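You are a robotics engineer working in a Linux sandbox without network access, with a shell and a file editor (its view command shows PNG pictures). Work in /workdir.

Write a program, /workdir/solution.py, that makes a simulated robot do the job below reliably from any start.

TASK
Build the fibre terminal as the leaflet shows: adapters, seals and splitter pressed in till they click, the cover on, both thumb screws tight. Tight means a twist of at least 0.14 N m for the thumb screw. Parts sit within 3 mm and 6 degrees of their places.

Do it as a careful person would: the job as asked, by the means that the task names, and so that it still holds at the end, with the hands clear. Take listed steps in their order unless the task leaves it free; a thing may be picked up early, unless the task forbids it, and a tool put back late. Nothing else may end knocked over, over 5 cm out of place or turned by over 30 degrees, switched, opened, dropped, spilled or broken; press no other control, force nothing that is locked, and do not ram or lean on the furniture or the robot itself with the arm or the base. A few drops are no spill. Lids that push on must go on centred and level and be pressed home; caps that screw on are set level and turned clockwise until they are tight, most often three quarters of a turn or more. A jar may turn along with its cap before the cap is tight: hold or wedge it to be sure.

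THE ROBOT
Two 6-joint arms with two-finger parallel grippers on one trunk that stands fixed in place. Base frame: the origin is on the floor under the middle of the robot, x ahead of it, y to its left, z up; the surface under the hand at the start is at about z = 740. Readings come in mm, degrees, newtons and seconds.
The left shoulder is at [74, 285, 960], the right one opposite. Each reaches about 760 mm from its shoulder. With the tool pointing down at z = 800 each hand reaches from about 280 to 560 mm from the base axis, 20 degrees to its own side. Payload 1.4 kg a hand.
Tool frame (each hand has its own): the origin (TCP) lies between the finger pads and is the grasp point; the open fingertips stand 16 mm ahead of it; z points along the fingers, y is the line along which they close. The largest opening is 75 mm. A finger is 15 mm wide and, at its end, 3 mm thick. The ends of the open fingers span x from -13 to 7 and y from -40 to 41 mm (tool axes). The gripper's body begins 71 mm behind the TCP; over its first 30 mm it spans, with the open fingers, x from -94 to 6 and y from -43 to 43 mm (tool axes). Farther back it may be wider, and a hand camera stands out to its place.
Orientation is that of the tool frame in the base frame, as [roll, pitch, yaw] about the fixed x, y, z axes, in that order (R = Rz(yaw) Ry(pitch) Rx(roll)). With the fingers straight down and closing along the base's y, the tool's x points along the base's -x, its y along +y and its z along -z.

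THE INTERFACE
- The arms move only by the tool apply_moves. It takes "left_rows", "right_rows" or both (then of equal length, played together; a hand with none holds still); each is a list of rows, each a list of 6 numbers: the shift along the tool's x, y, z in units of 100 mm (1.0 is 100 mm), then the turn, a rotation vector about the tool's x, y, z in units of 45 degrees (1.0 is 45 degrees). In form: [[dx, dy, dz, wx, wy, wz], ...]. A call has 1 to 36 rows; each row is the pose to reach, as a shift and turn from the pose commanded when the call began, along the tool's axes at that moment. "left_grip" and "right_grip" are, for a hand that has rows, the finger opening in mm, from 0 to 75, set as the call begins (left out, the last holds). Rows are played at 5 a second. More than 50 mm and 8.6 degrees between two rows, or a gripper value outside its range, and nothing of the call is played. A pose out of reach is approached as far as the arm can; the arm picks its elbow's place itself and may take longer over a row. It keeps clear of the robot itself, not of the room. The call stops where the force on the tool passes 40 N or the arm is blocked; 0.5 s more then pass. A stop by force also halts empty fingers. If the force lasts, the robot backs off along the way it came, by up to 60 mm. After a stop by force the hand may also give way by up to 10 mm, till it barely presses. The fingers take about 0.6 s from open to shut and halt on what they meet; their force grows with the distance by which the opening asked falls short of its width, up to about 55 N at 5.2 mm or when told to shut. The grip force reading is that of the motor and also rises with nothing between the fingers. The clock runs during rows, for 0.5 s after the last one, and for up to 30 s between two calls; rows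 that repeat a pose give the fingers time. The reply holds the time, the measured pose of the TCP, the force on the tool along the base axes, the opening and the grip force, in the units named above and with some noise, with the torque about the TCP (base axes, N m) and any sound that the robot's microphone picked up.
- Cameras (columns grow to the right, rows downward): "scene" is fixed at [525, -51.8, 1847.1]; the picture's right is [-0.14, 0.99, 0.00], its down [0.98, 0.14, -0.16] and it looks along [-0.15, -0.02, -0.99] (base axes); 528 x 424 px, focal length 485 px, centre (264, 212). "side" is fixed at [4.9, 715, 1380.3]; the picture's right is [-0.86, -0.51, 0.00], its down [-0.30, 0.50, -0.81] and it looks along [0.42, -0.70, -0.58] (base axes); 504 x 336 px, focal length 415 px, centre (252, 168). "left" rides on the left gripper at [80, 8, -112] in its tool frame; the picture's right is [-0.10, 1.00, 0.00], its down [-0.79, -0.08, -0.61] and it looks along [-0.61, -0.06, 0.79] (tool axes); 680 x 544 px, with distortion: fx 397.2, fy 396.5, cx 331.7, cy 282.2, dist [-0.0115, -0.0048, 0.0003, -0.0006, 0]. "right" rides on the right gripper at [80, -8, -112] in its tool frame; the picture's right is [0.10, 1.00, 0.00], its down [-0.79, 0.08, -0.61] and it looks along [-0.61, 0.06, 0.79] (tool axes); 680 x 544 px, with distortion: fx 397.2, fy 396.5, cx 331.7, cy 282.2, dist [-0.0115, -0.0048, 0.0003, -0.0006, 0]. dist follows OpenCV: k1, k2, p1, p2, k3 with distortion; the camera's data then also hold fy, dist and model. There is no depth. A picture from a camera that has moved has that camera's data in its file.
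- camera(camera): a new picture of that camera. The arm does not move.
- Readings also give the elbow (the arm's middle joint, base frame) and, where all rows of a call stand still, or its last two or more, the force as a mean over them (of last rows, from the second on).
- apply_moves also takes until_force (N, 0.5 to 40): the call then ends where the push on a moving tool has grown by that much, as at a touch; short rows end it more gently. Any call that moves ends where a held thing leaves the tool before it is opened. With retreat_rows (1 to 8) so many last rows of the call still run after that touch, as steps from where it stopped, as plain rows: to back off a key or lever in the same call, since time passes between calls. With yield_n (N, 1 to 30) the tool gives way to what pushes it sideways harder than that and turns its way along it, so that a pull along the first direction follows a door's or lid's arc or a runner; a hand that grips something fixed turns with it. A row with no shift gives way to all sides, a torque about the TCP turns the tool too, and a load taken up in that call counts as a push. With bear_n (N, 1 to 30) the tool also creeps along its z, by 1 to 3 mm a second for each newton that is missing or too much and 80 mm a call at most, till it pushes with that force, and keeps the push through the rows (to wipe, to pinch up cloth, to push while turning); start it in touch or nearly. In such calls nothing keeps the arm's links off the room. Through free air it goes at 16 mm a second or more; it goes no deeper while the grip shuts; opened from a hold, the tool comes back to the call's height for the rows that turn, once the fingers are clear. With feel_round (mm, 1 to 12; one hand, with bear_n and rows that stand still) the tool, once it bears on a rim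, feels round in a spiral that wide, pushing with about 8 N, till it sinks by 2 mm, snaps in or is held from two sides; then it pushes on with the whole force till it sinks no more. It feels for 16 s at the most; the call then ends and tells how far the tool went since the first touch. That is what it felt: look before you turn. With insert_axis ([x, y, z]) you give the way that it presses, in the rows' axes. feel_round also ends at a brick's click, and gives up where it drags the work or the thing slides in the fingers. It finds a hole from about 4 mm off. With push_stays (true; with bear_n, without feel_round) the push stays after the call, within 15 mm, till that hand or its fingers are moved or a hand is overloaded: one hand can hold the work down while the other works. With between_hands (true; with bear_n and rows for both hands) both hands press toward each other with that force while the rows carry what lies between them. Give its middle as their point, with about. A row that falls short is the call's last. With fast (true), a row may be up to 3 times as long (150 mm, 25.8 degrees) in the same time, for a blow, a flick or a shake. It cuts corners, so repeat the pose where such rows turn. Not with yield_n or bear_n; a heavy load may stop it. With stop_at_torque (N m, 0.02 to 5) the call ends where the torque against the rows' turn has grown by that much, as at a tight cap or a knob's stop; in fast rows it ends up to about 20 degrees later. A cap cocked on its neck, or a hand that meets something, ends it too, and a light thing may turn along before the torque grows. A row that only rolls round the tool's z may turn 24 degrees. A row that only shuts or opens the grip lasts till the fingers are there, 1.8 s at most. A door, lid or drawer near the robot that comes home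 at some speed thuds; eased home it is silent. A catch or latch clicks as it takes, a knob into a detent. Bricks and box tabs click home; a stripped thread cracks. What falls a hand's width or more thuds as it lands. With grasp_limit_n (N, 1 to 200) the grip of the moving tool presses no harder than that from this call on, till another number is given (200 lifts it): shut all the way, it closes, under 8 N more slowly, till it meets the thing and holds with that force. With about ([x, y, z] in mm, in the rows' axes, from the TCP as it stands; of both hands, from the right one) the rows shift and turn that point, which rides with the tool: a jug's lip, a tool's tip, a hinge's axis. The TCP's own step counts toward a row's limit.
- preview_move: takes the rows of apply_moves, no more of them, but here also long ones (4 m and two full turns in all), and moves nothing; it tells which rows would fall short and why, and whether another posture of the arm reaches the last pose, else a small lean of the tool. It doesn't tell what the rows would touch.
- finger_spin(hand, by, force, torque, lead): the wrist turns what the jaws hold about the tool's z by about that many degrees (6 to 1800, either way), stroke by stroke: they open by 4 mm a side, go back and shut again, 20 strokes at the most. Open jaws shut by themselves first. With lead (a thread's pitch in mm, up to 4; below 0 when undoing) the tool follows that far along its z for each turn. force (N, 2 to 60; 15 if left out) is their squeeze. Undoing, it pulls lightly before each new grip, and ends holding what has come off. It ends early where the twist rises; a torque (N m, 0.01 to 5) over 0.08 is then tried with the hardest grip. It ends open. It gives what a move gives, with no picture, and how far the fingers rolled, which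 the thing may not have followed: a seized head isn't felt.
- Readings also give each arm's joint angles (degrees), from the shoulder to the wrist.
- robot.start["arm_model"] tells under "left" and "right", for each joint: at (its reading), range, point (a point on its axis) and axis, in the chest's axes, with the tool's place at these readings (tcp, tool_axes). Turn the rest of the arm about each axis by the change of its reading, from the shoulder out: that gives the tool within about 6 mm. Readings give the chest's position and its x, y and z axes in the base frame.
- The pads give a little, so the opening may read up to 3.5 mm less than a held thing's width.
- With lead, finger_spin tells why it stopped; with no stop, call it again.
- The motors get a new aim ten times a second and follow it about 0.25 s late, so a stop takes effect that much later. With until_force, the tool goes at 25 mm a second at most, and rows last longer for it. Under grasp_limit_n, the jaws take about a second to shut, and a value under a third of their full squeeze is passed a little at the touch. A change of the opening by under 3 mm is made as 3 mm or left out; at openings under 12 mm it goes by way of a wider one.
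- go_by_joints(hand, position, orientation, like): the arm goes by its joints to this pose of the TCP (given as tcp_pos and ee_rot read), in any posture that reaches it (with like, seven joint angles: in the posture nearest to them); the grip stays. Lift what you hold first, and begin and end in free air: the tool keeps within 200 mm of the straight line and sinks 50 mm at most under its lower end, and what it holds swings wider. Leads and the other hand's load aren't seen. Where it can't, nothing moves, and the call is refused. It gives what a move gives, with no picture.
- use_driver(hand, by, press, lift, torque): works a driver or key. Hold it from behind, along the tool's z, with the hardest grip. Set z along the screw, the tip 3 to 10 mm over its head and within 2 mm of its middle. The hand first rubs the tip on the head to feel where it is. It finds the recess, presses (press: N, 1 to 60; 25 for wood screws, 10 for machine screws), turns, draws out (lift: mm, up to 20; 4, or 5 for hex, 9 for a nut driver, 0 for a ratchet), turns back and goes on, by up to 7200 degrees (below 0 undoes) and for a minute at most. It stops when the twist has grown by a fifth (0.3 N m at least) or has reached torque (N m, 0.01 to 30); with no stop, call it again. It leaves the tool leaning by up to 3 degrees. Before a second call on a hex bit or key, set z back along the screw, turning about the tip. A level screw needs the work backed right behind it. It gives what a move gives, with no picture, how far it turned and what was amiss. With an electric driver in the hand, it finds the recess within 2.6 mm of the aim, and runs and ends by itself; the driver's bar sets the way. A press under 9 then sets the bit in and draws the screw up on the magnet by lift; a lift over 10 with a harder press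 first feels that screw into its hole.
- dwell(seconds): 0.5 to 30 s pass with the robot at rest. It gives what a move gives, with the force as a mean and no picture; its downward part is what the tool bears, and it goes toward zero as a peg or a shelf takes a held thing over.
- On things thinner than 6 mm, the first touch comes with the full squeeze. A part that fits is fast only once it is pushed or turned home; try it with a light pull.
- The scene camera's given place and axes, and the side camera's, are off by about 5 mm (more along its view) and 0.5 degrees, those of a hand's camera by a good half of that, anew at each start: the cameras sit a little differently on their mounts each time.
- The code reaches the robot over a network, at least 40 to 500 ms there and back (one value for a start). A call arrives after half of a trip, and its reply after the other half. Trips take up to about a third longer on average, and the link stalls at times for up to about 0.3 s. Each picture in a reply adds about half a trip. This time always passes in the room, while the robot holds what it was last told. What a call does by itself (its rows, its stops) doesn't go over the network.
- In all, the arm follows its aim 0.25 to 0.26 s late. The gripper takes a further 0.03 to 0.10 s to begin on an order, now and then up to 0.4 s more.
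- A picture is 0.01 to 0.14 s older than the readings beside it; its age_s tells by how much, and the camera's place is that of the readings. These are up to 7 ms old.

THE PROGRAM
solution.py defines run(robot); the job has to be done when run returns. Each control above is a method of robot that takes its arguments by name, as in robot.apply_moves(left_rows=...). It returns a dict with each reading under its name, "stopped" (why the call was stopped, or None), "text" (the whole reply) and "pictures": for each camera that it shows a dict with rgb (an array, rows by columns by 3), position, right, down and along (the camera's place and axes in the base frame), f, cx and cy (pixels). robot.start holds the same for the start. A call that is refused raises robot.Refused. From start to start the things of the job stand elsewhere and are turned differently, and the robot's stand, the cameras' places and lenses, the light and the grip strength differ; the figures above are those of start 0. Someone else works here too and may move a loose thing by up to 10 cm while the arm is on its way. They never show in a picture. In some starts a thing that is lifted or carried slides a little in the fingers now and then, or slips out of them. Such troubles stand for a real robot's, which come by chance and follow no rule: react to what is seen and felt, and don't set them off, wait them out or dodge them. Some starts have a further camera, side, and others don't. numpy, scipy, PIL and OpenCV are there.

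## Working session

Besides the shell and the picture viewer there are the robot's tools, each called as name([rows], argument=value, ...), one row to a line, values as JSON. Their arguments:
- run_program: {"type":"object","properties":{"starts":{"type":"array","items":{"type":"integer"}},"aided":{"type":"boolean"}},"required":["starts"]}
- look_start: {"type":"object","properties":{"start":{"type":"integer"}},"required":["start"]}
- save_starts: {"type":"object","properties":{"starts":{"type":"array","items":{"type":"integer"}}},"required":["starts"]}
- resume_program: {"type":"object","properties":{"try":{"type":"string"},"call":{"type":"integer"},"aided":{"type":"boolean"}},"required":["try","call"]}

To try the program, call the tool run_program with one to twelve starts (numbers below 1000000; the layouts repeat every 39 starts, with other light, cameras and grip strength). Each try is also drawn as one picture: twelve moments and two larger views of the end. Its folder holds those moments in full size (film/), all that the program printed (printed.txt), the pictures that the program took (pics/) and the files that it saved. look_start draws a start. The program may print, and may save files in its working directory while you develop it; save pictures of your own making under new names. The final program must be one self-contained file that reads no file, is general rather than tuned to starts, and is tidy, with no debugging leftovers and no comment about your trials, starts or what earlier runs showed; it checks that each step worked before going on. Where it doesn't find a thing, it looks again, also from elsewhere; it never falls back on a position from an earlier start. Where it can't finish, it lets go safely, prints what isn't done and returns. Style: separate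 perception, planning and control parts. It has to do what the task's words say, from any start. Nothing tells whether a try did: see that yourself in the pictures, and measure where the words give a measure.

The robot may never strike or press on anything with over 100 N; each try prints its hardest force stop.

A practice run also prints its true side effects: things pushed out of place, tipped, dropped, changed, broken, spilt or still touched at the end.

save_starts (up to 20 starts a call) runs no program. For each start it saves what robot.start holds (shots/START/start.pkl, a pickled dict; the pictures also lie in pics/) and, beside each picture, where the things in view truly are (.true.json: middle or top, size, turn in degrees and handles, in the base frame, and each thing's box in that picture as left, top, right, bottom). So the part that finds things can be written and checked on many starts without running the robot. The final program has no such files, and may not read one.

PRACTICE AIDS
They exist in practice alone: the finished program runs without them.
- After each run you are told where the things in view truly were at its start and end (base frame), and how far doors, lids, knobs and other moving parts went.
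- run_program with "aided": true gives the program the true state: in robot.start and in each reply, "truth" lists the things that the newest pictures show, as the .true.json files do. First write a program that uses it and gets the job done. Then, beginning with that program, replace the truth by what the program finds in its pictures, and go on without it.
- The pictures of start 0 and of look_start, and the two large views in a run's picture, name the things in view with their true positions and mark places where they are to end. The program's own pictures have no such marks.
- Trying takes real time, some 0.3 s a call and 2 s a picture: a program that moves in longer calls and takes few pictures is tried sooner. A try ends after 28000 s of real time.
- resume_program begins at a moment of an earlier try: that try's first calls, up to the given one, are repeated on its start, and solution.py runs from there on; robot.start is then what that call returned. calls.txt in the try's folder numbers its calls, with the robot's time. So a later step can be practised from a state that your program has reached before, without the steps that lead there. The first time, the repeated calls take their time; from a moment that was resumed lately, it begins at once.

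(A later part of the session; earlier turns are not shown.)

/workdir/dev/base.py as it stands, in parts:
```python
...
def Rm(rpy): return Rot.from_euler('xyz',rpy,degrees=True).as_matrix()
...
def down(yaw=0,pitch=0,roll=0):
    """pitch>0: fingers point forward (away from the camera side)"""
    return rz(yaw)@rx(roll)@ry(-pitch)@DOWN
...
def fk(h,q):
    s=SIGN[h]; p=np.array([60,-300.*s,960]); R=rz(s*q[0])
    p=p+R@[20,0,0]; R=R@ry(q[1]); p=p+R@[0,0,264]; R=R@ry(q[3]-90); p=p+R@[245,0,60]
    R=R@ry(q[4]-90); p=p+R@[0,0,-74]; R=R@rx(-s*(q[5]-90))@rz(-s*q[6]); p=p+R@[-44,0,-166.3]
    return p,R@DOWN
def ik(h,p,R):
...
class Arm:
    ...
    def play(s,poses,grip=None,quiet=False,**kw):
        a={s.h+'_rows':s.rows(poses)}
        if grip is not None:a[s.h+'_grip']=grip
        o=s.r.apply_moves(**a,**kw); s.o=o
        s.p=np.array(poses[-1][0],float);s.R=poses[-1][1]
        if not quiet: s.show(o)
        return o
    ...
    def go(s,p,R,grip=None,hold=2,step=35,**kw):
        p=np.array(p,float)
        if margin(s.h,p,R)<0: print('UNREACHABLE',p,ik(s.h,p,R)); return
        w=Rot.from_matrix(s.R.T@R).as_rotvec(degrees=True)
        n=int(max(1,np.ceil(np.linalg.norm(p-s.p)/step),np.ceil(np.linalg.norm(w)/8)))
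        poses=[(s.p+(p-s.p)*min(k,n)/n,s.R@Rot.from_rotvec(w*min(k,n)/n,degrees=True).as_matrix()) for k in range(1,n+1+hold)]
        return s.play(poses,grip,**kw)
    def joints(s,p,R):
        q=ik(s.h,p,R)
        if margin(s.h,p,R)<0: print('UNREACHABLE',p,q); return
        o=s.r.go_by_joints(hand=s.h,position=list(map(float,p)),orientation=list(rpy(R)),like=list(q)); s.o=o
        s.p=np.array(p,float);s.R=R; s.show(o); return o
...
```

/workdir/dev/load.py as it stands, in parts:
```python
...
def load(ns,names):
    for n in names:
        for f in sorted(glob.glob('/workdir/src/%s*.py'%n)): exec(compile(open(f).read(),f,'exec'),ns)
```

View /workdir/tmp/a.png

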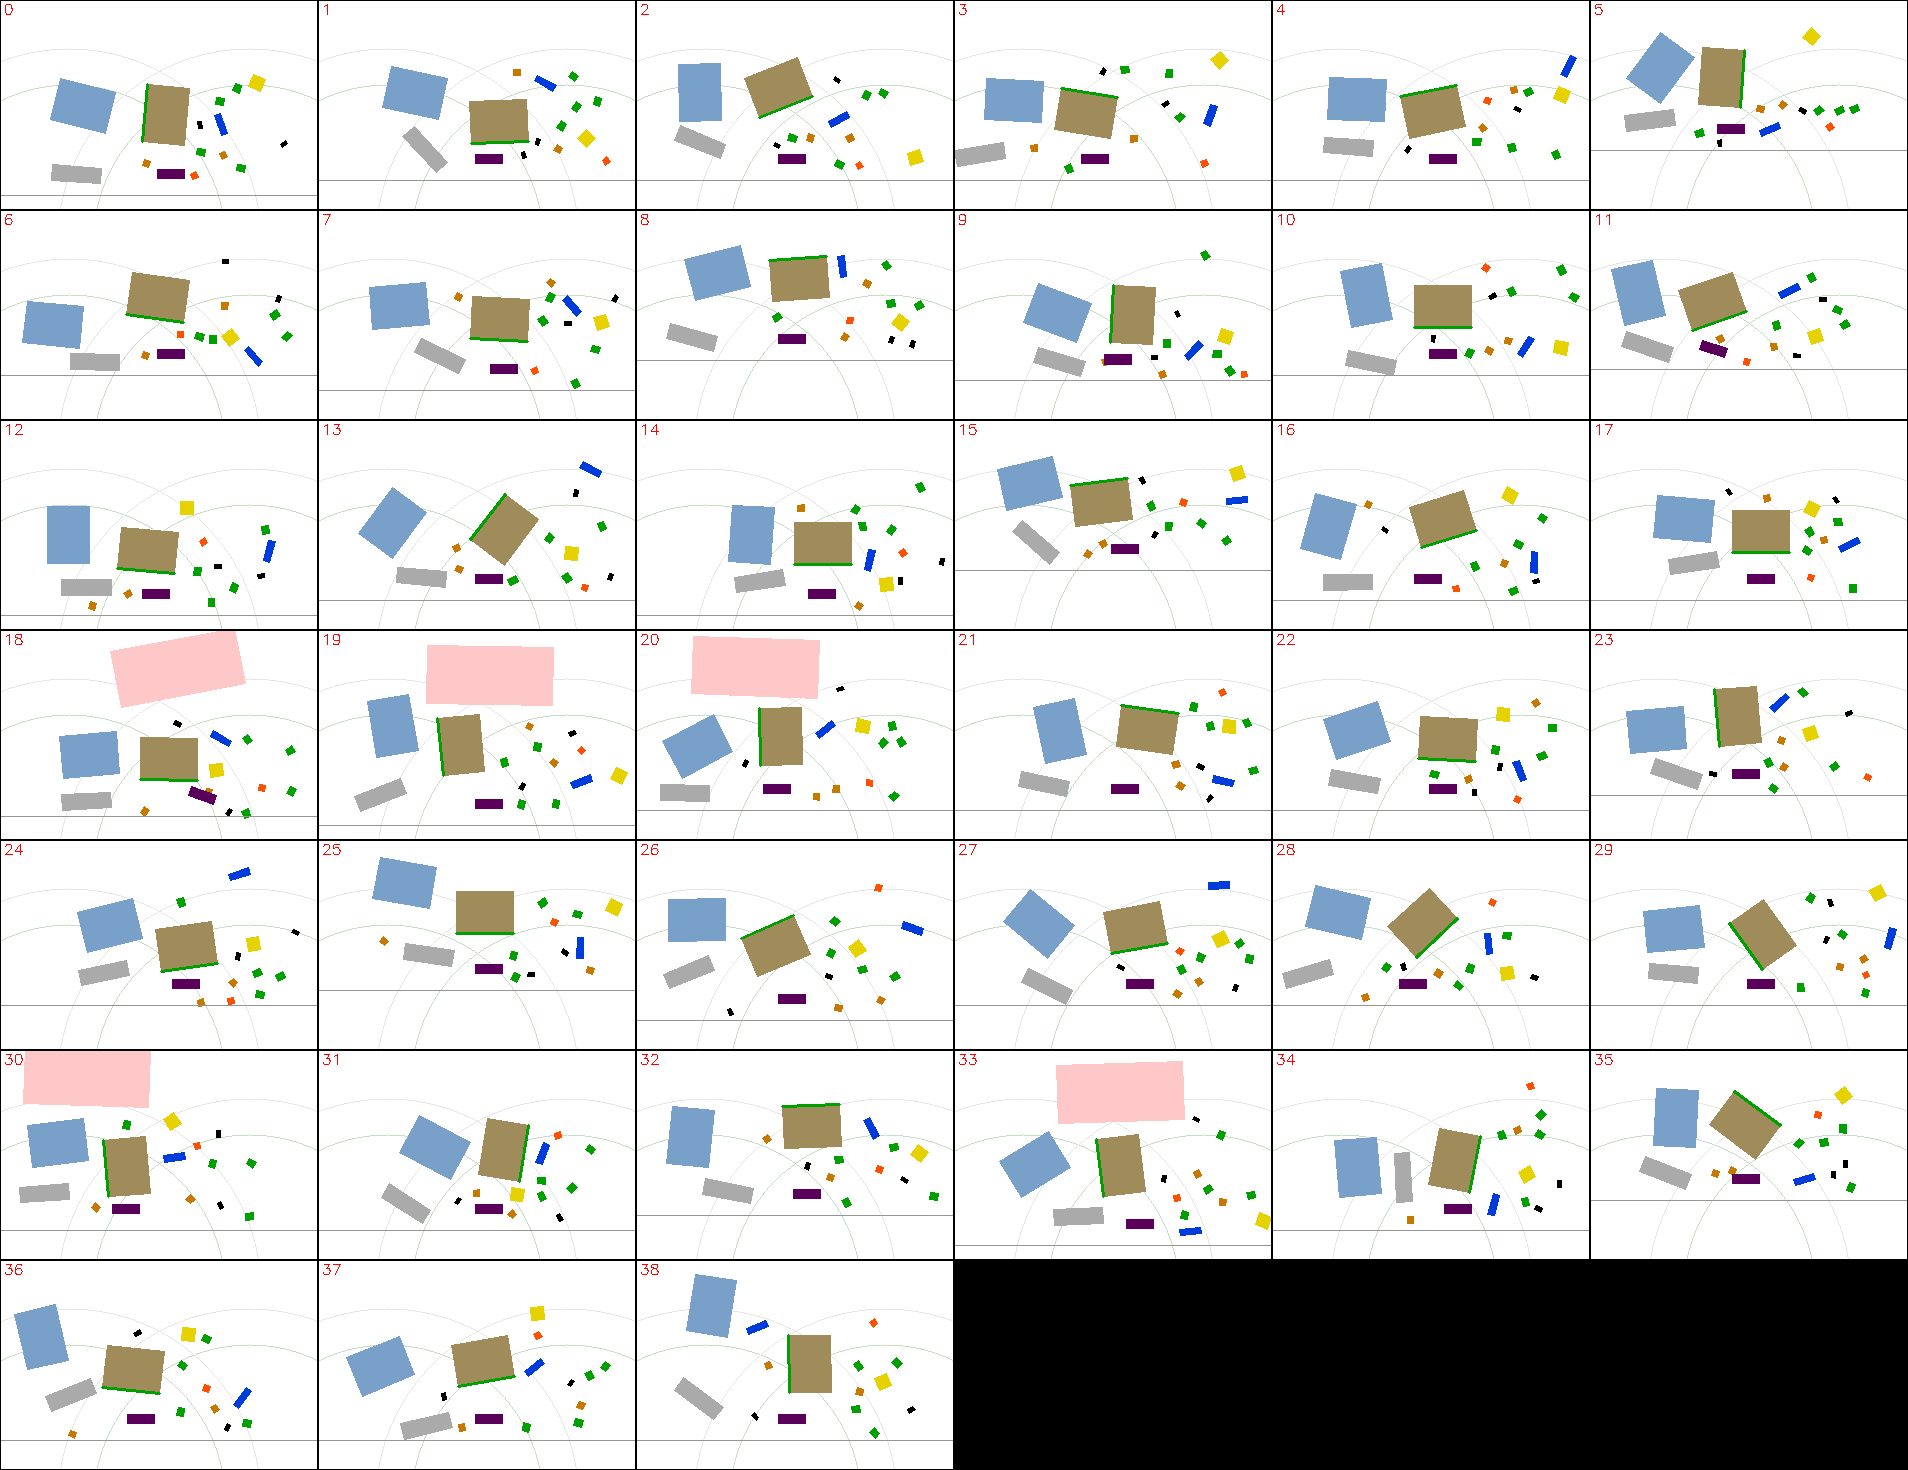

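```bash
cd /workdir; cat > solution.py <<'E'
import sys; sys.path.insert(0,'/workdir/dev')
from base import *
def run(robot):
    h='right';a=Arm(robot,h,None);L=[]
    def rec(tag,o): L.append(dict(tag=tag,cmd=ik(h,a.p,a.R),p=a.p,R=a.R,o={k:v for k,v in o.items() if k not in('pictures','truth')}))
    p0=np.array([470,-330,860.]);R0=down(20,10)
    rec('go',a.joints(p0,R0));q=ik(h,p0,R0)
    def step(tag,dq,n=1,hold=1):
        nonlocal q
        poses=[fk(h,q+dq*min(k/n,1)) for k in range(1,n+1+hold)];q=q+dq
        rec(tag,a.play(poses,quiet=True))
    m=np.array([1,1,0,1,1,1,1.])
    step('pre',2*m,3)
    for k in range(5): step('fwd',0.1*m)
    for k in range(14): step('back',-0.1*m)
    for k in range(5): step('fwd',0.3*m)
    rec('dwell',robot.dwell(seconds=3))
    for k in range(4): step('back',-0.5*m)
    for n in (1,2,5,10):
        step('big%d'%n,3*m,n);step('big%d'%n,-3*m,n)
    step('hold4',3*m,3,4);step('hold0',-3*m,3,0);rec('dwell',robot.dwell(seconds=1))
    pickle.dump(L,open('steps.pkl','wb'))
E
cat > tmp/s1.py <<'E'
import sys; sys.path.insert(0,'/workdir/dev')
from base import *
import glob
np.set_printoptions(linewidth=200,suppress=True)
for f in sorted(glob.glob('runs/%s*/steps.pkl'%sys.argv[1])):
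    L=pickle.load(open(f,'rb'));I=[0,1,3,4,5,6];q0=None;print(f)
    for r in L:
        o=r['o'];q=ik('right',o['right_tcp_pos'],Rm(o['right_ee_rot']))
        if q0 is None:q0=r['cmd']
        print('%6s'%r['tag'],'%5.1f'%o['time_s'],'%5.2f'%(r['cmd']-q0)[0],(q-q0)[I].round(2),(q-r['cmd'])[I].round(2),o['right_force'])
E
```

```text
(no output)
```

run_program(starts=[0,12])

```text
start 0: the program crashed; ended at 45 s after 32 calls; force stops 0; side effects: none; picture: runs/010_start0/film.png
truly, at the start (base frame, mm): terminal case middle [476.0, -23.0, 758.0], turned 175.0 degrees; slack spool middle [583.0, -327.0, 749.0], turned 158.0 degrees; desiccant capsule middle [274.0, -118.0, 749.0], turned -65.0 degrees; splice deck middle [279.0, 275.0, 746.0], turned 86.0 degrees; terminal cover middle [506.0, 254.0, 757.0], turned -104.0 degrees; flanged adapter middle [299.0, -274.0, 745.0], turned 168.0 degrees; flanged adapter middle [522.0, -203.0, 745.0], turned -5.0 degrees; flanged adapter middle [566.0, -261.0, 745.0], turned -109.0 degrees; flanged adapter middle [353.0, -139.0, 745.0], turned -11.0 degrees; cable seal middle [381.0, -417.0, 746.0], turned -51.0 degrees; cable seal middle [443.0, -137.0, 746.0], turned 3.0 degrees; splitter cassette middle [445.0, -207.0, 748.0], turned -162.0 degrees; thumb screw middle [342.0, -215.0, 750.0], turned 26.0 degrees; thumb screw middle [314.0, 42.0, 750.0], turned 162.0 degrees; screw holder middle [280.0, -40.0, 749.0], turned -90.0 degrees
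truly, at the end (base frame, mm): terminal case middle [476.0, -23.0, 758.0], turned 175.0 degrees; slack spool middle [583.0, -327.0, 749.0], turned 158.0 degrees; desiccant capsule middle [274.0, -118.0, 749.0], turned -65.0 degrees; splice deck middle [279.0, 275.0, 746.0], turned 86.0 degrees; terminal cover middle [506.0, 254.0, 757.0], turned -104.0 degrees; flanged adapter middle [299.0, -274.0, 745.0], turned 168.0 degrees; flanged adapter middle [522.0, -203.0, 745.0], turned -5.0 degrees; flanged adapter middle [566.0, -261.0, 745.0], turned -109.0 degrees; flanged adapter middle [353.0, -139.0, 745.0], turned -11.0 degrees; cable seal middle [381.0, -417.0, 746.0], turned -51.0 degrees; cable seal middle [443.0, -137.0, 746.0], turned 3.0 degrees; splitter cassette middle [445.0, -207.0, 748.0], turned -162.0 degrees; thumb screw middle [342.0, -215.0, 750.0], turned 26.0 degrees; thumb screw middle [314.0, 42.0, 750.0], turned 162.0 degrees; screw holder middle [280.0, -40.0, 749.0], turned -90.0 degrees; leaflet middle [747.0, -7.0, 873.0], turned -86.0 degrees
r 1.3 cmd [ 470. -330.  860.] err [-0.6  0.2 -1.2] [-0.2  0.  -0.2] q [-3.3, 34.8, 0.0, 86.0, 50.0, 86.4, -22.8] F [-4.4, 0.3, -1.3] w 75.0 0.1  
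Traceback (most recent call last):
  File "solution.py", line 20, in run
    step('big%d'%n,3*m,n);step('big%d'%n,-3*m,n)
    ~~~~^^^^^^^^^^^^^^^^^
  File "solution.py", line 11, in step
    rec(tag,a.play(poses,quiet=True))
            ~~~~~~^^^^^^^^^^^^^^^^^^
  File "/workdir/dev/base.py", line 43, in play
    o=s.r.apply_moves(**a,**kw); s.o=o
Refused: row 1 steps farther than a row can; nothing moved

start 12: the program crashed; ended at 37 s after 32 calls; force stops 0; side effects: none; picture: runs/010_start12/film.png
truly, at the start (base frame, mm): terminal case middle [425.0, 37.0, 758.0], turned -95.0 degrees; slack spool middle [566.0, -94.0, 749.0], turned 178.0 degrees; desiccant capsule middle [453.0, -148.0, 749.0], turned -147.0 degrees; splice deck middle [301.0, 242.0, 746.0], turned -90.0 degrees; terminal cover middle [476.0, 303.0, 757.0], turned 0.0 degrees; flanged adapter middle [492.0, -355.0, 745.0], turned 98.0 degrees; flanged adapter middle [252.0, -175.0, 745.0], turned -89.0 degrees; flanged adapter middle [300.0, -251.0, 745.0], turned 66.0 degrees; flanged adapter middle [355.0, -128.0, 745.0], turned -98.0 degrees; cable seal middle [340.0, -341.0, 746.0], turned -86.0 degrees; cable seal middle [371.0, -197.0, 746.0], turned -87.0 degrees; splitter cassette middle [423.0, -367.0, 748.0], turned 165.0 degrees; thumb screw middle [279.0, 102.0, 750.0], turned -55.0 degrees; thumb screw middle [240.0, 222.0, 750.0], turned -20.0 degrees; screw holder middle [280.0, 10.0, 749.0], turned -90.0 degrees
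truly, at the end (base frame, mm): terminal case middle [425.0, 37.0, 758.0], turned -95.0 degrees; slack spool middle [566.0, -94.0, 749.0], turned 178.0 degrees; desiccant capsule middle [453.0, -148.0, 749.0], turned -147.0 degrees; splice deck middle [301.0, 242.0, 746.0], turned -90.0 degrees; terminal cover middle [476.0, 303.0, 757.0], turned 0.0 degrees; flanged adapter middle [492.0, -355.0, 745.0], turned 98.0 degrees; flanged adapter middle [252.0, -175.0, 745.0], turned -89.0 degrees; flanged adapter middle [300.0, -251.0, 745.0], turned 66.0 degrees; flanged adapter middle [355.0, -128.0, 745.0], turned -98.0 degrees; cable seal middle [340.0, -341.0, 746.0], turned -86.0 degrees; cable seal middle [371.0, -197.0, 746.0], turned -87.0 degrees; splitter cassette middle [423.0, -367.0, 748.0], turned 165.0 degrees; thumb screw middle [279.0, 102.0, 750.0], turned -55.0 degrees; thumb screw middle [240.0, 222.0, 750.0], turned -20.0 degrees; screw holder middle [280.0, 10.0, 749.0], turned -90.0 degrees; leaflet middle [742.0, -37.0, 873.0], turned -81.0 degrees
r 1.2 cmd [ 470. -330.  860.] err [-0.9 -2.9 -3.3] [-0.3  0.4 -0.6] q [-3.7, 35.3, 0.0, 85.5, 50.4, 86.4, -22.8] F [-5.4, -0.1, -0.8] w 74.9 0.1  
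Traceback (most recent call last):
  File "solution.py", line 20, in run
    step('big%d'%n,3*m,n);step('big%d'%n,-3*m,n)
    ~~~~^^^^^^^^^^^^^^^^^
  File "solution.py", line 11, in step
    rec(tag,a.play(poses,quiet=True))
            ~~~~~~^^^^^^^^^^^^^^^^^^
  File "/workdir/dev/base.py", line 43, in play
    o=s.r.apply_moves(**a,**kw); s.o=o
Refused: row 1 steps farther than a row can; nothing moved
```

```bash
cd /workdir; python tmp/s1.py 010
```

```text
(no output)
```

```bash
cd /workdir; python - <<'E'
s=open('solution.py').read()
s=s.replace("for n in (1,2,5,10):","for n in (2,5,10):")
s=s.replace("    pickle.dump(L","""    pickle.dump(L,open('steps.pkl','wb'))
    p=np.array([480,-450,790.]);R=down(-20,10)
    rec('go',a.go(p+[0,0,60],R,grip=0,quiet=True));rec('go',a.go(p,R,quiet=True))
    def dn(tag,dz,n,hold=0,**kw):
        p=a.p.copy();rec(tag,a.play([(p+[0,0,dz*min(k/n,1)],R) for k in range(1,n+1+hold)],quiet=True,**kw));L[-1]['text']=a.o['text']
    dn('touch',-50,25,until_force=4)
    dn('still',0,1,2);dn('up',20,4,2);dn('down',-10,2,2)
    for k in range(12): dn('push',-2.5,1,2)
    dn('up',30,4,2);dn('near',-5,2,2)
    dn('bear',0,1,10,bear_n=15);dn('still',0,1,2);dn('up',20,4,2)
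    pickle.dump(L""")
open('solution.py','w').write(s)
s=open('tmp/s1.py').read()
s=s.replace("        print('%6s'","""        if r['tag']=='go' and q0 is not r['cmd']: q0=0*q0
        if not q0.any(): print(r['tag'],o['time_s'],r['p'].round(1),o['right_tcp_pos'],o['right_force'],o.get('right_mean force'),o['stopped'],[(k,v) for k,v in o.items() if not k.startswith(('left','right_','chest','text','time','stopped'))]);continue
        print('%6s'""").replace(",(q-r['cmd'])[I].round(2),o['right_force'])",",(q-r['cmd'])[I].round(2))").replace("(q-q0)[I].round(2),","")
open('tmp/s1.py','w').write(s)
E
```

```text
(no output)
```

run_program(starts=[12])

```text
start 12: the program ran to its end; ended at 89 s after 63 calls; force stops 0; side effects: none; picture: runs/011_start12/film.png
truly, at the start (base frame, mm): terminal case middle [425.0, 37.0, 758.0], turned -95.0 degrees; slack spool middle [566.0, -94.0, 749.0], turned 178.0 degrees; desiccant capsule middle [453.0, -148.0, 749.0], turned -147.0 degrees; splice deck middle [301.0, 242.0, 746.0], turned -90.0 degrees; terminal cover middle [476.0, 303.0, 757.0], turned 0.0 degrees; flanged adapter middle [492.0, -355.0, 745.0], turned 98.0 degrees; flanged adapter middle [252.0, -175.0, 745.0], turned -89.0 degrees; flanged adapter middle [300.0, -251.0, 745.0], turned 66.0 degrees; flanged adapter middle [355.0, -128.0, 745.0], turned -98.0 degrees; cable seal middle [340.0, -341.0, 746.0], turned -86.0 degrees; cable seal middle [371.0, -197.0, 746.0], turned -87.0 degrees; splitter cassette middle [423.0, -367.0, 748.0], turned 165.0 degrees; thumb screw middle [279.0, 102.0, 750.0], turned -55.0 degrees; thumb screw middle [240.0, 222.0, 750.0], turned -20.0 degrees; screw holder middle [280.0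, 10.0, 749.0], turned -90.0 degrees
truly, at the end (base frame, mm): terminal case middle [425.0, 37.0, 758.0], turned -95.0 degrees; slack spool middle [566.0, -94.0, 749.0], turned 178.0 degrees; desiccant capsule middle [453.0, -148.0, 749.0], turned -147.0 degrees; splice deck middle [301.0, 242.0, 746.0], turned -90.0 degrees; terminal cover middle [476.0, 303.0, 757.0], turned 0.0 degrees; flanged adapter middle [492.0, -355.0, 745.0], turned 98.0 degrees; flanged adapter middle [252.0, -175.0, 745.0], turned -89.0 degrees; flanged adapter middle [300.0, -251.0, 745.0], turned 66.0 degrees; flanged adapter middle [355.0, -128.0, 745.0], turned -98.0 degrees; cable seal middle [340.0, -341.0, 746.0], turned -86.0 degrees; cable seal middle [371.0, -197.0, 746.0], turned -87.0 degrees; splitter cassette middle [423.0, -367.0, 748.0], turned 165.0 degrees; thumb screw middle [279.0, 102.0, 750.0], turned -55.0 degrees; thumb screw middle [240.0, 222.0, 750.0], turned -20.0 degrees; screw holder middle [280.0, 10.0, 749.0], turned -90.0 degrees
r 1.2 cmd [ 470. -330.  860.] err [-0.9 -2.9 -3.3] [-0.3  0.4 -0.6] q [-3.7, 35.3, 0.0, 85.5, 50.4, 86.4, -22.8] F [-5.4, -0.1, -0.8] w 74.9 0.1
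```

```bash
cd /workdir; python tmp/s1.py 011
```

```text
runs/011_start12/steps.pkl
    go   1.2  0.00 [-0.3   0.47  0.04 -0.1   0.33  0.27]
   pre   2.7  2.00 [-0.11 -0.26 -0.22 -0.08 -0.27 -0.28]
   fwd   3.8  2.10 [ 0.01  0.03 -0.37  0.14 -0.11 -0.37]
   fwd   4.9  2.20 [-0.08 -0.13 -0.23 -0.15 -0.21 -0.37]
   fwd   6.0  2.30 [-0.08 -0.07 -0.06 -0.14 -0.07  0.02]
   fwd   7.1  2.40 [-0.02 -0.23  0.03 -0.36 -0.16 -0.02]
   fwd   8.2  2.50 [-0.15 -0.1  -0.16  0.09 -0.11 -0.16]
  back   9.2  2.40 [ 0.06  0.1  -0.22  0.24 -0.01 -0.05]
  back  10.3  2.30 [ 0.12  0.12  0.03 -0.04  0.08  0.12]
  back  11.4  2.20 [0.12 0.23 0.13 0.05 0.18 0.12]
  back  12.5  2.10 [ 0.14  0.31 -0.07 -0.1   0.06  0.24]
  back  13.6  2.00 [ 0.17  0.52 -0.11  0.17  0.1   0.28]
  back  14.7  1.90 [ 0.23  0.57 -0.31  0.3   0.19  0.34]
  back  15.8  1.80 [ 0.15  0.43 -0.06 -0.16  0.03  0.37]
  back  16.9  1.70 [ 0.23  0.53  0.03 -0.06  0.13  0.46]
  back  18.0  1.60 [ 0.37  0.29  0.1  -0.11  0.24  0.61]
  back  19.1  1.50 [0.28 0.49 0.05 0.14 0.37 0.51]
  back  20.2  1.40 [ 0.22  0.35  0.19 -0.1   0.2  -0.02]
  back  21.3  1.30 [0.18 0.43 0.21 0.23 0.24 0.03]
  back  22.4  1.20 [ 0.08  0.33  0.33 -0.01  0.02  0.04]
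  back  23.5  1.10 [0.19 0.34 0.15 0.02 0.15 0.17]
   fwd  24.6  1.40 [-0.02  0.06  0.17 -0.43 -0.07 -0.14]
   fwd  25.6  1.70 [-0.13 -0.05 -0.18  0.07 -0.06  0.01]
   fwd  26.7  2.00 [-0.18 -0.16 -0.07 -0.08 -0.06 -0.25]
   fwd  27.8  2.30 [-0.21 -0.36 -0.04 -0.16 -0.1  -0.4 ]
   fwd  28.9  2.60 [-0.09 -0.27  0.02 -0.03 -0.14 -0.4 ]
 dwell  32.6  2.60 [-0.09 -0.27  0.02 -0.03 -0.14 -0.4 ]
  back  33.7  2.10 [0.17 0.14 0.26 0.06 0.07 0.17]
  back  34.8  1.60 [ 0.12  0.37  0.19 -0.18  0.26  0.25]
  back  35.9  1.10 [ 0.01  0.46  0.23 -0.04  0.33  0.29]
  back  37.0  0.60 [-0.03  0.46  0.14  0.02  0.11  0.02]
  big2  38.3  3.60 [-0.22 -0.03 -0.66  0.08 -0.35 -0.44]
  big2  39.6  0.60 [ 0.04  0.75 -0.57  0.54  0.37  0.08]
  big5  41.5  3.60 [-0.22 -0.3   0.08  0.02 -0.31 -0.54]
  big5  43.4  0.60 [-0.04  0.32 -0.24  0.54  0.09 -0.09]
 big10  46.3  3.60 [-0.21 -0.21 -0.17 -0.26 -0.26 -0.22]
 big10  49.2  0.60 [-0.09  0.38 -0.01  0.15  0.07  0.06]
 hold4  51.3  3.60 [-0.27 -0.13 -0.08 -0.05 -0.44 -0.39]
 hold0  52.7  0.60 [ 0.05  0.34  0.46 -0.1   0.17  0.2 ]
 dwell  54.4  0.60 [ 0.02  0.32  0.34 -0.05  0.12  0.16]
go 56.5 [ 480. -450.  850.] [480.3, -449.1, 851.1] [-3.2, 1.0, -0.2] [-4.22, 1.61, -0.01] None [("right joints allow a turn about the tool's z of", [120.0, -120.0])]
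go 58.0 [ 480. -450.  790.] [480.8, -448.7, 792.1] [-3.1, 2.0, 2.0] [0.61, -0.52, 1.35] None [("right joints allow a turn about the tool's z of", [120.0, -120.0])]
touch 59.1 [ 480. -450.  740.] [480.7, -449.5, 791.0] [0.7, 0.4, 0.2] None stopped in row 2 (right hand): the force on the tool changed by as much as was asked; the commanded pose now lies on the row's line, as far along as the tool got [("right joints allow a turn about the tool's z of", [120.0, -120.0])]
still 60.4 [ 480. -450.  740.] [479.4, -448.9, 790.1] [-0.3, 0.1, -0.2] [0.63, -0.25, -0.3] None [("right joints allow a turn about the tool's z of", [120.0, -120.0])]
up 62.3 [ 480. -450.  760.] [478.2, -448.8, 806.7] [-0.1, -0.2, -1.0] [-0.94, 0.18, -1.34] None [("right joints allow a turn about the tool's z of", [120.0, -120.0])]
down 63.8 [ 480. -450.  750.] [481.5, -450.2, 805.3] [0.6, 0.6, 0.7] [2.47, -0.82, 0.76] None [("right joints allow a turn about the tool's z of", [120.0, -120.0])]
push 65.0 [ 480.  -450.   747.5] [481.1, -449.9, 803.4] [0.3, 0.9, 1.3] [2.19, -0.51, 0.64] None [("right joints allow a turn about the tool's z of", [120.0, -120.0])]
push 66.3 [ 480. -450.  745.] [481.5, -449.8, 802.1] [1.0, 0.5, 0.3] [0.18, -0.01, 1.35] None [("right joints allow a turn about the tool's z of", [120.0, -120.0])]
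push 67.6 [ 480.  -450.   742.5] [481.3, -449.7, 798.4] [0.7, 0.5, 0.3] [0.9, -0.19, 1.06] None [("right joints allow a turn about the tool's z of", [120.0, -120.0])]
push 68.9 [ 480. -450.  740.] [481.3, -450.2, 796.2] [-0.5, 1.1, 0.3] [-1.39, 0.71, 0.65] None [("right joints allow a turn about the tool's z of", [120.0, -120.0])]
push 70.2 [ 480.  -450.   737.5] [481.9, -450.3, 793.9] [-0.6, 0.1, 1.0] [-2.36, 1.22, 1.13] None [("right joints allow a turn about the tool's z of", [120.0, -120.0])]
push 71.5 [ 480. -450.  735.] [482.3, -450.4, 792.5] [0.6, 0.3, 1.6] [0.69, 0.09, 2.03] None [("right joints allow a turn about the tool's z of", [120.0, -120.0])]
push 72.8 [ 480.  -450.   732.5] [482.5, -450.6, 789.5] [-0.7, 0.2, 0.0] [0.1, -0.13, 0.99] None [("right joints allow a turn about the tool's z of", [120.0, -120.0])]
push 74.1 [ 480. -450.  730.] [481.5, -450.3, 785.4] [-1.7, 0.5, -0.2] [-1.91, 0.81, 1.4] None [("right joints allow a turn about the tool's z of", [120.0, -120.0])]
push 75.4 [ 480.  -450.   727.5] [482.5, -450.6, 784.2] [0.9, 0.6, 0.6] [0.21, -0.15, 1.05] None [("right joints allow a turn about the tool's z of", [120.0, -120.0])]
push 76.7 [ 480. -450.  725.] [481.6, -450.5, 780.3] [0.7, 0.3, 0.8] [0.44, 0.1, 1.17] None [("right joints allow a turn about the tool's z of", [120.0, -120.0])]
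push 78.0 [ 480.  -450.   722.5] [481.5, -450.5, 777.8] [-0.9, 0.6, 0.6] [-2.25, 1.05, 1.19] None [("right joints allow a turn about the tool's z of", [120.0, -120.0])]
push 79.3 [ 480. -450.  720.] [482.5, -450.7, 776.4] [1.3, 0.4, 1.3] [0.59, -0.31, 1.04] None [("right joints allow a turn about the tool's z of", [120.0, -120.0])]
up 81.2 [ 480. -450.  750.] [479.0, -449.8, 798.2] [-0.1, 1.1, -0.7] [0.07, 0.48, -2.04] None [("right joints allow a turn about the tool's z of", [120.0, -120.0])]
near 82.7 [ 480. -450.  745.] [480.6, -449.9, 798.1] [1.7, -0.1, -0.1] [1.67, -0.4, 0.49] None [("right joints allow a turn about the tool's z of", [120.0, -120.0])]
bear 85.5 [ 480. -450.  745.] [487.1, -452.9, 755.8] [1.6, -0.9, 6.5] [-7.18, 2.47, 4.03] None [("right joints allow a turn about the tool's z of", [120.0, -120.0])]
still 86.8 [ 480. -450.  745.] [487.0, -452.5, 755.6] [-2.2, 0.9, 8.6] [-3.77, 1.54, 8.84] None [("right joints allow a turn about the tool's z of", [120.0, -120.0])]
up 88.7 [ 480. -450.  765.] [487.1, -452.3, 756.7] [-0.2, 0.1, 0.7] [0.99, -0.33, -0.61] None [("right joints allow a turn about the tool's z of", [120.0, -120.0])]
```

```bash
cd /workdir; cat > solution.py <<'E'
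import sys; sys.path.insert(0,'/workdir/dev')
from base import *
I=[0,1,3,4,5,6]
def jac(h,q):
    p,R=fk(h,q);J=[]
    for i in I:
        a=q.copy();a[i]+=0.01;p2,R2=fk(h,a);J.append(np.r_[(p2-p)/1000,Rot.from_matrix(R2@R.T).as_rotvec()]/np.radians(0.01))
    return np.array(J).T
def run(robot):
    h='right';a=Arm(robot,h,None);L=[]
    def rec(tag,o): L.append(dict(tag=tag,cmd=ik(h,a.p,a.R),p=a.p,R=a.R,o={k:v for k,v in o.items() if k not in('pictures','truth')}))
    K=np.array([80,80,80,30,30,10.])
    a.joints([480,-450,860.],down(0))
    for p,R in (([480,-450,790.],down(-20,0)),([610,-430,790.],down(20,30,10))):
        p=np.array(p);a.go(p+[0,0,70],R,grip=0,quiet=True);rec('go',a.go(p,R,quiet=True))
        rec('touch',a.go(p-[0,0,44],R,step=5,quiet=True));o=a.o
        q0=ik(h,o[h+'_tcp_pos'],Rm(o[h+'_ee_rot']));J=jac(h,q0)
        for F in ([0,0,-4],[0,0,-8],[0,0,-14],[0,0,-20],[3,0,-20],[-3,0,-20],[0,3,-20],[0,-3,-20],[0,0,-26],[0,0,-14],[0,0,-4]):
            q=q0.copy();q[I]+=np.degrees(J[:3].T@F/K);rec(str(F),a.go(*fk(h,q),step=4,hold=3,quiet=True))
            if a.o['stopped']: print(a.o['stopped']);break
        rec('up',a.go(p+[0,0,60],R,quiet=True))
    pickle.dump(L,open('steps.pkl','wb'))
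E
cat > tmp/s2.py <<'E'
import sys; sys.path.insert(0,'/workdir/dev');sys.path.insert(0,'/workdir')
from base import *
import glob
I=[0,1,3,4,5,6]
def jac(h,q):
    p,R=fk(h,q);J=[]
    for i in I:
        a=q.copy();a[i]+=0.01;p2,R2=fk(h,a);J.append(np.r_[(p2-p)/1000,Rot.from_matrix(R2@R.T).as_rotvec()]/np.radians(0.01))
    return np.array(J).T
np.set_printoptions(linewidth=200,suppress=True)
for f in sorted(glob.glob('runs/%s*/steps.pkl'%sys.argv[1])):
    L=pickle.load(open(f,'rb'));D=[];T=[]
    for r in L:
        o=r['o'];q=ik('right',o['right_tcp_pos'],Rm(o['right_ee_rot']));tau=-jac('right',q).T@np.r_[o['right_force'],o['right_ft_torque']]
        D.append((r['cmd']-q)[I]);T.append(tau)
        print('%14s'%r['tag'],o['right_tcp_pos'],o['right_force'],o.get('right_mean force'),D[-1].round(1),tau.round(2))
    D=np.radians(D);T=np.array(T)
    print([np.polyfit(D[:,i],T[:,i],1).round(2) for i in range(6)])
E
```

```text
(no output)
```

run_program(starts=[12])

```text
start 12: the program crashed; ended at 75 s after 29 calls; force stops 0; side effects: none; picture: runs/012_start12/film.png
truly, at the start (base frame, mm): terminal case middle [425.0, 37.0, 758.0], turned -95.0 degrees; slack spool middle [566.0, -94.0, 749.0], turned 178.0 degrees; desiccant capsule middle [453.0, -148.0, 749.0], turned -147.0 degrees; splice deck middle [301.0, 242.0, 746.0], turned -90.0 degrees; terminal cover middle [476.0, 303.0, 757.0], turned 0.0 degrees; flanged adapter middle [492.0, -355.0, 745.0], turned 98.0 degrees; flanged adapter middle [252.0, -175.0, 745.0], turned -89.0 degrees; flanged adapter middle [300.0, -251.0, 745.0], turned 66.0 degrees; flanged adapter middle [355.0, -128.0, 745.0], turned -98.0 degrees; cable seal middle [340.0, -341.0,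 746.0], turned -86.0 degrees; cable seal middle [371.0, -197.0, 746.0], turned -87.0 degrees; splitter cassette middle [423.0, -367.0, 748.0], turned 165.0 degrees; thumb screw middle [279.0, 102.0, 750.0], turned -55.0 degrees; thumb screw middle [240.0, 222.0, 750.0], turned -20.0 degrees; screw holder middle [280.0, 10.0, 749.0], turned -90.0 degrees
truly, at the end (base frame, mm): terminal case middle [425.0, 37.0, 758.0], turned -95.0 degrees; slack spool middle [566.0, -94.0, 749.0], turned 178.0 degrees; desiccant capsule middle [453.0, -148.0, 749.0], turned -147.0 degrees; splice deck middle [301.0, 242.0, 746.0], turned -90.0 degrees; terminal cover middle [476.0, 303.0, 757.0], turned 0.0 degrees; flanged adapter middle [492.0, -355.0, 745.0], turned 98.0 degrees; flanged adapter middle [252.0, -175.0, 745.0], turned -89.0 degrees; flanged adapter middle [300.0, -251.0, 745.0], turned 66.0 degrees; flanged adapter middle [355.0, -128.0, 745.0], turned -98.0 degrees; cable seal middle [340.0, -341.0, 746.0], turned -86.0 degrees; cable seal middle [371.0, -197.0, 746.0], turned -87.0 degrees; splitter cassette middle [423.0, -367.0, 748.0], turned 165.0 degrees; thumb screw middle [279.0, 102.0, 750.0], turned -55.0 degrees; thumb screw middle [240.0, 222.0, 750.0], turned -20.0 degrees; screw holder middle [280.0, 10.0, 749.0], turned -90.0 degrees; leaflet middle [742.0, -37.0, 873.0], turned -81.0 degrees
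r 1.4 cmd [ 480. -450.  860.] err [-1.5 -6.5 -0.2] [-0.5 -0.1 -0.9] q [-18.6, 54.8, 0.0, 51.7, 73.3, 90.4, -17.8] F [-9.7, 3.2, -0.8] w 74.9 0.1  
UNREACHABLE [ 610. -430.  860.] None
UNREACHABLE [ 610. -430.  850.] [-18.43356705  74.68498904   0.          16.80195157  69.24209681
  64.62103869 -31.36932084]
Traceback (most recent call last):
  File "solution.py", line 21, in run
    rec('up',a.go(p+[0,0,60],R,quiet=True))
    ~~~^^^^^^^^^^^^^^^^^^^^^^^^^^^^^^^^^^^^
  File "solution.py", line 11, in rec
    def rec(tag,o): L.append(dict(tag=tag,cmd=ik(h,a.p,a.R),p=a.p,R=a.R,o={k:v for k,v in o.items() if k not in('pictures','truth')}))
                                                                                          ^^^^^^^
AttributeError: 'NoneType' object has no attribute 'items'
```

```bash
cd /workdir; python tmp/s2.py 012
```

```text
(no output)
```

```bash
cd /workdir; sed -i 's/\[610,-430,790.\]/[570,-430,790.]/; s/p+\[0,0,70\]/p+[0,0,40]/; s/p+\[0,0,60\]/p+[0,0,40]/' solution.py
```

```text
(no output)
```

run_program(starts=[12])

```text
start 12: the program ran to its end; ended at 76 s after 31 calls; force stops 0; side effects: none; picture: runs/013_start12/film.png
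truly, at the start (base frame, mm): terminal case middle [425.0, 37.0, 758.0], turned -95.0 degrees; slack spool middle [566.0, -94.0, 749.0], turned 178.0 degrees; desiccant capsule middle [453.0, -148.0, 749.0], turned -147.0 degrees; splice deck middle [301.0, 242.0, 746.0], turned -90.0 degrees; terminal cover middle [476.0, 303.0, 757.0], turned 0.0 degrees; flanged adapter middle [492.0, -355.0, 745.0], turned 98.0 degrees; flanged adapter middle [252.0, -175.0, 745.0], turned -89.0 degrees; flanged adapter middle [300.0, -251.0, 745.0], turned 66.0 degrees; flanged adapter middle [355.0, -128.0, 745.0], turned -98.0 degrees; cable seal middle [340.0, -341.0, 746.0], turned -86.0 degrees; cable seal middle [371.0, -197.0, 746.0], turned -87.0 degrees; splitter cassette middle [423.0, -367.0, 748.0], turned 165.0 degrees; thumb screw middle [279.0, 102.0, 750.0], turned -55.0 degrees; thumb screw middle [240.0, 222.0, 750.0], turned -20.0 degrees; screw holder middle [280.0, 10.0, 749.0], turned -90.0 degrees
truly, at the end (base frame, mm): terminal case middle [425.0, 37.0, 758.0], turned -95.0 degrees; slack spool middle [566.0, -94.0, 749.0], turned 178.0 degrees; desiccant capsule middle [453.0, -148.0, 749.0], turned -147.0 degrees; splice deck middle [301.0, 242.0, 746.0], turned -90.0 degrees; terminal cover middle [476.0, 303.0, 757.0], turned 0.0 degrees; flanged adapter middle [492.0, -355.0, 745.0], turned 98.0 degrees; flanged adapter middle [252.0, -175.0, 745.0], turned -89.0 degrees; flanged adapter middle [300.0, -251.0, 745.0], turned 66.0 degrees; flanged adapter middle [355.0, -128.0, 745.0], turned -98.0 degrees; cable seal middle [340.0, -341.0, 746.0], turned -86.0 degrees; cable seal middle [371.0, -197.0, 746.0], turned -87.0 degrees; splitter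 cassette middle [423.0, -367.0, 748.0], turned 165.0 degrees; thumb screw middle [279.0, 102.0, 750.0], turned -55.0 degrees; thumb screw middle [240.0, 222.0, 750.0], turned -20.0 degrees; screw holder middle [280.0, 10.0, 749.0], turned -90.0 degrees; leaflet middle [742.0, -37.0, 873.0], turned -81.0 degrees
r 1.4 cmd [ 480. -450.  860.] err [-0.2 -6.5 -1.8] [-0.6 -0.4 -0.8] q [-18.5, 54.7, 0.0, 52.1, 72.6, 90.4, -17.7] F [-6.4, 2.0, -1.1] w 74.9 0.1
```

```bash
cd /workdir; python tmp/s2.py 013
```

```text
            go [481.4, -450.1, 791.7] [4.5, -2.1, -0.2] [0.69, -0.2, 0.84] [-0.1  0.3 -0.   0.2 -0.1  0.1] [ 0.19  0.69  1.41  1.14 -0.07  0.04]
         touch [480.9, -450.8, 755.9] [3.0, -0.4, 3.8] [1.57, 0.11, 3.04] [ 0.   1.2  0.1 -0.9 -0.1  0.2] [-0.28  2.16  1.65  0.49  0.1  -0.03]
    [0, 0, -4] [480.6, -450.4, 755.7] [-0.4, -0.6, 3.4] [0.44, -0.15, 3.08] [ 0.   1.1  0.8 -0.6  0.1  0. ] [ 0.32  1.41  0.59 -0.19 -0.16  0.02]
    [0, 0, -8] [480.6, -449.9, 754.9] [-0.2, -0.6, 7.5] [0.86, -0.32, 7.69] [-0.1  2.4  1.  -0.5 -0.   0. ] [ 0.3   3.17  1.42 -0.35 -0.1   0.01]
   [0, 0, -14] [480.0, -450.5, 754.2] [2.5, -1.0, 12.7] [3.28, -0.61, 12.81] [ 0.   4.   2.  -1.2  0.1  0. ] [ 0.05  5.88  3.24  0.01 -0.07 -0.01]
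   [0, 0, -20] [479.8, -450.3, 753.3] [3.5, -0.6, 18.5] [3.88, -1.07, 18.42] [ 0.   5.9  2.5 -1.3  0.1  0. ] [-0.25  8.58  4.69  0.02  0.05 -0.05]
   [3, 0, -20] [480.6, -448.7, 753.6] [-0.8, 0.1, 16.1] [-1.06, -0.26, 16.34] [ 0.1  5.4  2.2 -2.9 -0.2  0.3] [ 0.09  6.64  2.78 -0.95 -0.01 -0.  ]
  [-3, 0, -20] [478.9, -451.0, 753.5] [2.5, 0.3, 19.0] [1.32, 0.6, 18.35] [-0.2  6.3  3.3 -0.3  0.4 -0.2] [-0.52  8.5   4.34 -0.34  0.16 -0.03]
   [0, 3, -20] [480.3, -447.7, 753.2] [2.7, -3.0, 17.1] [1.44, -2.45, 17.38] [ 0.6  6.1  2.7 -0.9 -0.9  0.6] [ 0.85  7.92  4.36  0.01 -0.3   0.1 ]
  [0, -3, -20] [479.5, -452.0, 753.2] [0.9, 1.2, 17.1] [1.04, 1.69, 17.2] [-0.7  5.3  3.1 -2.5  1.  -0.6] [-0.61  7.37  3.41 -0.67  0.18 -0.09]
   [0, 0, -26] [478.4, -449.0, 751.8] [3.0, -1.4, 22.9] [3.78, -1.57, 22.42] [-0.   7.6  3.2 -1.9  0.2  0.1] [ 0.13 10.32  5.38 -0.31  0.01  0.02]
   [0, 0, -14] [480.2, -449.8, 754.2] [-1.1, -0.5, 11.8] [-0.21, 0.21, 12.12] [-0.   3.9  2.2 -1.4  0.2 -0. ] [ 0.36  4.85  1.98 -0.73 -0.14  0.05]
    [0, 0, -4] [480.7, -449.5, 755.7] [-2.1, 0.5, 2.7] [-4.31, 1.36, 3.48] [-0.1  1.1  0.7 -0.5  0.1 -0.1] [ 0.08  0.74 -0.15 -0.6  -0.01  0.03]
            up [478.4, -448.7, 827.3] [0.1, 0.6, -0.8] [-0.48, 0.3, -1.44] [-0.1  0.1 -0.8  0.4  0.1  0. ] [-0.28 -0.31 -0.15  0.06  0.15 -0.02]
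            go [571.4, -430.6, 794.5] [0.8, 0.2, -0.3] [0.07, 0.07, 1.25] [-0.1  0.5  0.1 -0.1 -0.3 -0.3] [-0.23 -0.06  0.11  0.13  0.05  0.02]
         touch [570.9, -430.4, 756.4] [-3.0, 0.7, 2.9] [-4.53, 1.29, 4.37] [-0.1  1.4 -0.3 -0.5 -0.4 -0.3] [ 0.01  0.89 -0.17 -0.55  0.04 -0.03]
    [0, 0, -4] [570.6, -429.6, 756.1] [-2.2, 1.6, 3.4] [-3.78, 1.16, 3.79] [-0.   1.5  0.6  0.4  0.6 -0. ] [-0.52  1.21  0.09 -0.44  0.3  -0.11]
    [0, 0, -8] [570.3, -430.0, 755.1] [0.1, -1.3, 8.8] [0.32, -1.05, 8.19] [ 0.1  2.9  1.1  1.1  1.  -0.3] [ 0.69  4.56  2.6   0.51  0.17 -0.02]
   [0, 0, -14] [569.8, -430.2, 753.6] [-0.6, -1.9, 14.5] [-0.72, -1.28, 13.59] [ 0.3  4.9  2.2  1.8  2.3 -0.6] [ 1.09  7.35  4.01  0.65  0.32 -0.05]
   [0, 0, -20] [568.9, -430.5, 752.1] [-1.5, -1.5, 19.1] [-1.83, -1.49, 19.53] [ 0.6  6.9  3.2  2.5  3.6 -0.7] [ 0.98  9.45  4.92  0.61  0.71 -0.12]
   [3, 0, -20] [569.3, -430.3, 752.5] [-4.4, -0.3, 17.5] [-5.3, -0.51, 18.11] [ 0.9  6.4  2.7  1.1  3.4 -1. ] [ 0.74  8.    3.44 -0.19  0.68 -0.19]
  [-3, 0, -20] [567.9, -430.7, 751.8] [-1.9, -0.9, 19.8] [-2.19, -0.69, 20.03] [ 0.7  7.3  3.5  4.   4.7 -0.6] [ 0.69  9.69  4.92  0.53  0.89 -0.12]
   [0, 3, -20] [568.7, -429.2, 752.1] [-3.8, -2.5, 19.9] [-4.67, -2.8, 19.7] [ 1.7  7.   3.5  2.8  3.  -0.2] [ 1.75  9.45  4.5   0.19  0.59 -0.13]
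  [0, -3, -20] [568.4, -433.3, 752.3] [-2.4, 1.5, 18.5] [-4.48, 2.27, 18.58] [ 0.   6.5  3.3  1.7  5.1 -1.4] [-0.42  8.76  4.12  0.14  1.13 -0.26]
   [0, 0, -26] [566.2, -430.2, 749.4] [-2.6, -2.8, 25.9] [-1.57, -2.63, 25.22] [ 1.   8.8  4.1  2.9  5.3 -1. ] [ 1.75 12.7   6.5   0.72  0.87 -0.12]
   [0, 0, -14] [569.5, -430.6, 753.7] [-0.1, -1.7, 13.8] [0.53, -2.54, 13.13] [ 0.7  4.6  2.5  1.5  3.4 -0.4] [ 0.9   7.    3.87  0.63  0.49 -0.1 ]
    [0, 0, -4] [570.7, -429.8, 756.1] [-2.7, 0.5, 4.3] [-4.05, 1.0, 3.72] [ 0.3  1.2  0.9  0.2  1.6 -0.1] [ 0.07  1.64  0.3  -0.43  0.23 -0.08]
            up [569.7, -430.1, 827.7] [0.2, -0.2, -1.2] [1.18, -0.42, -0.89] [ 0.  -0.3  0.   0.1 -0.  -0.2] [ 0.1  -0.53 -0.23  0.05 -0.07  0.02]
[array([65.86,  0.05]), array([80.61, -0.26]), array([76.63,  0.23]), array([11.73, -0.03]), array([10.87, -0.01]), array([ 8.63, -0.01])]
```

```bash
cd /workdir
ls src dev runs | head -40
```

```text
dev:
__pycache__
base.py
load.py
models.py
pfit.py
viz.py

runs:
002_start1
004_start0
005_start0
006_start0
007_start0
008_start0
008_start1
008_start2
009_start1
009_start12
009_start18
009_start19
009_start30
009_start33
010_start0
010_start12
011_start12
012_start12
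013_start12

src:
a_geometry.py
b_shape.py
c_edges.py
```

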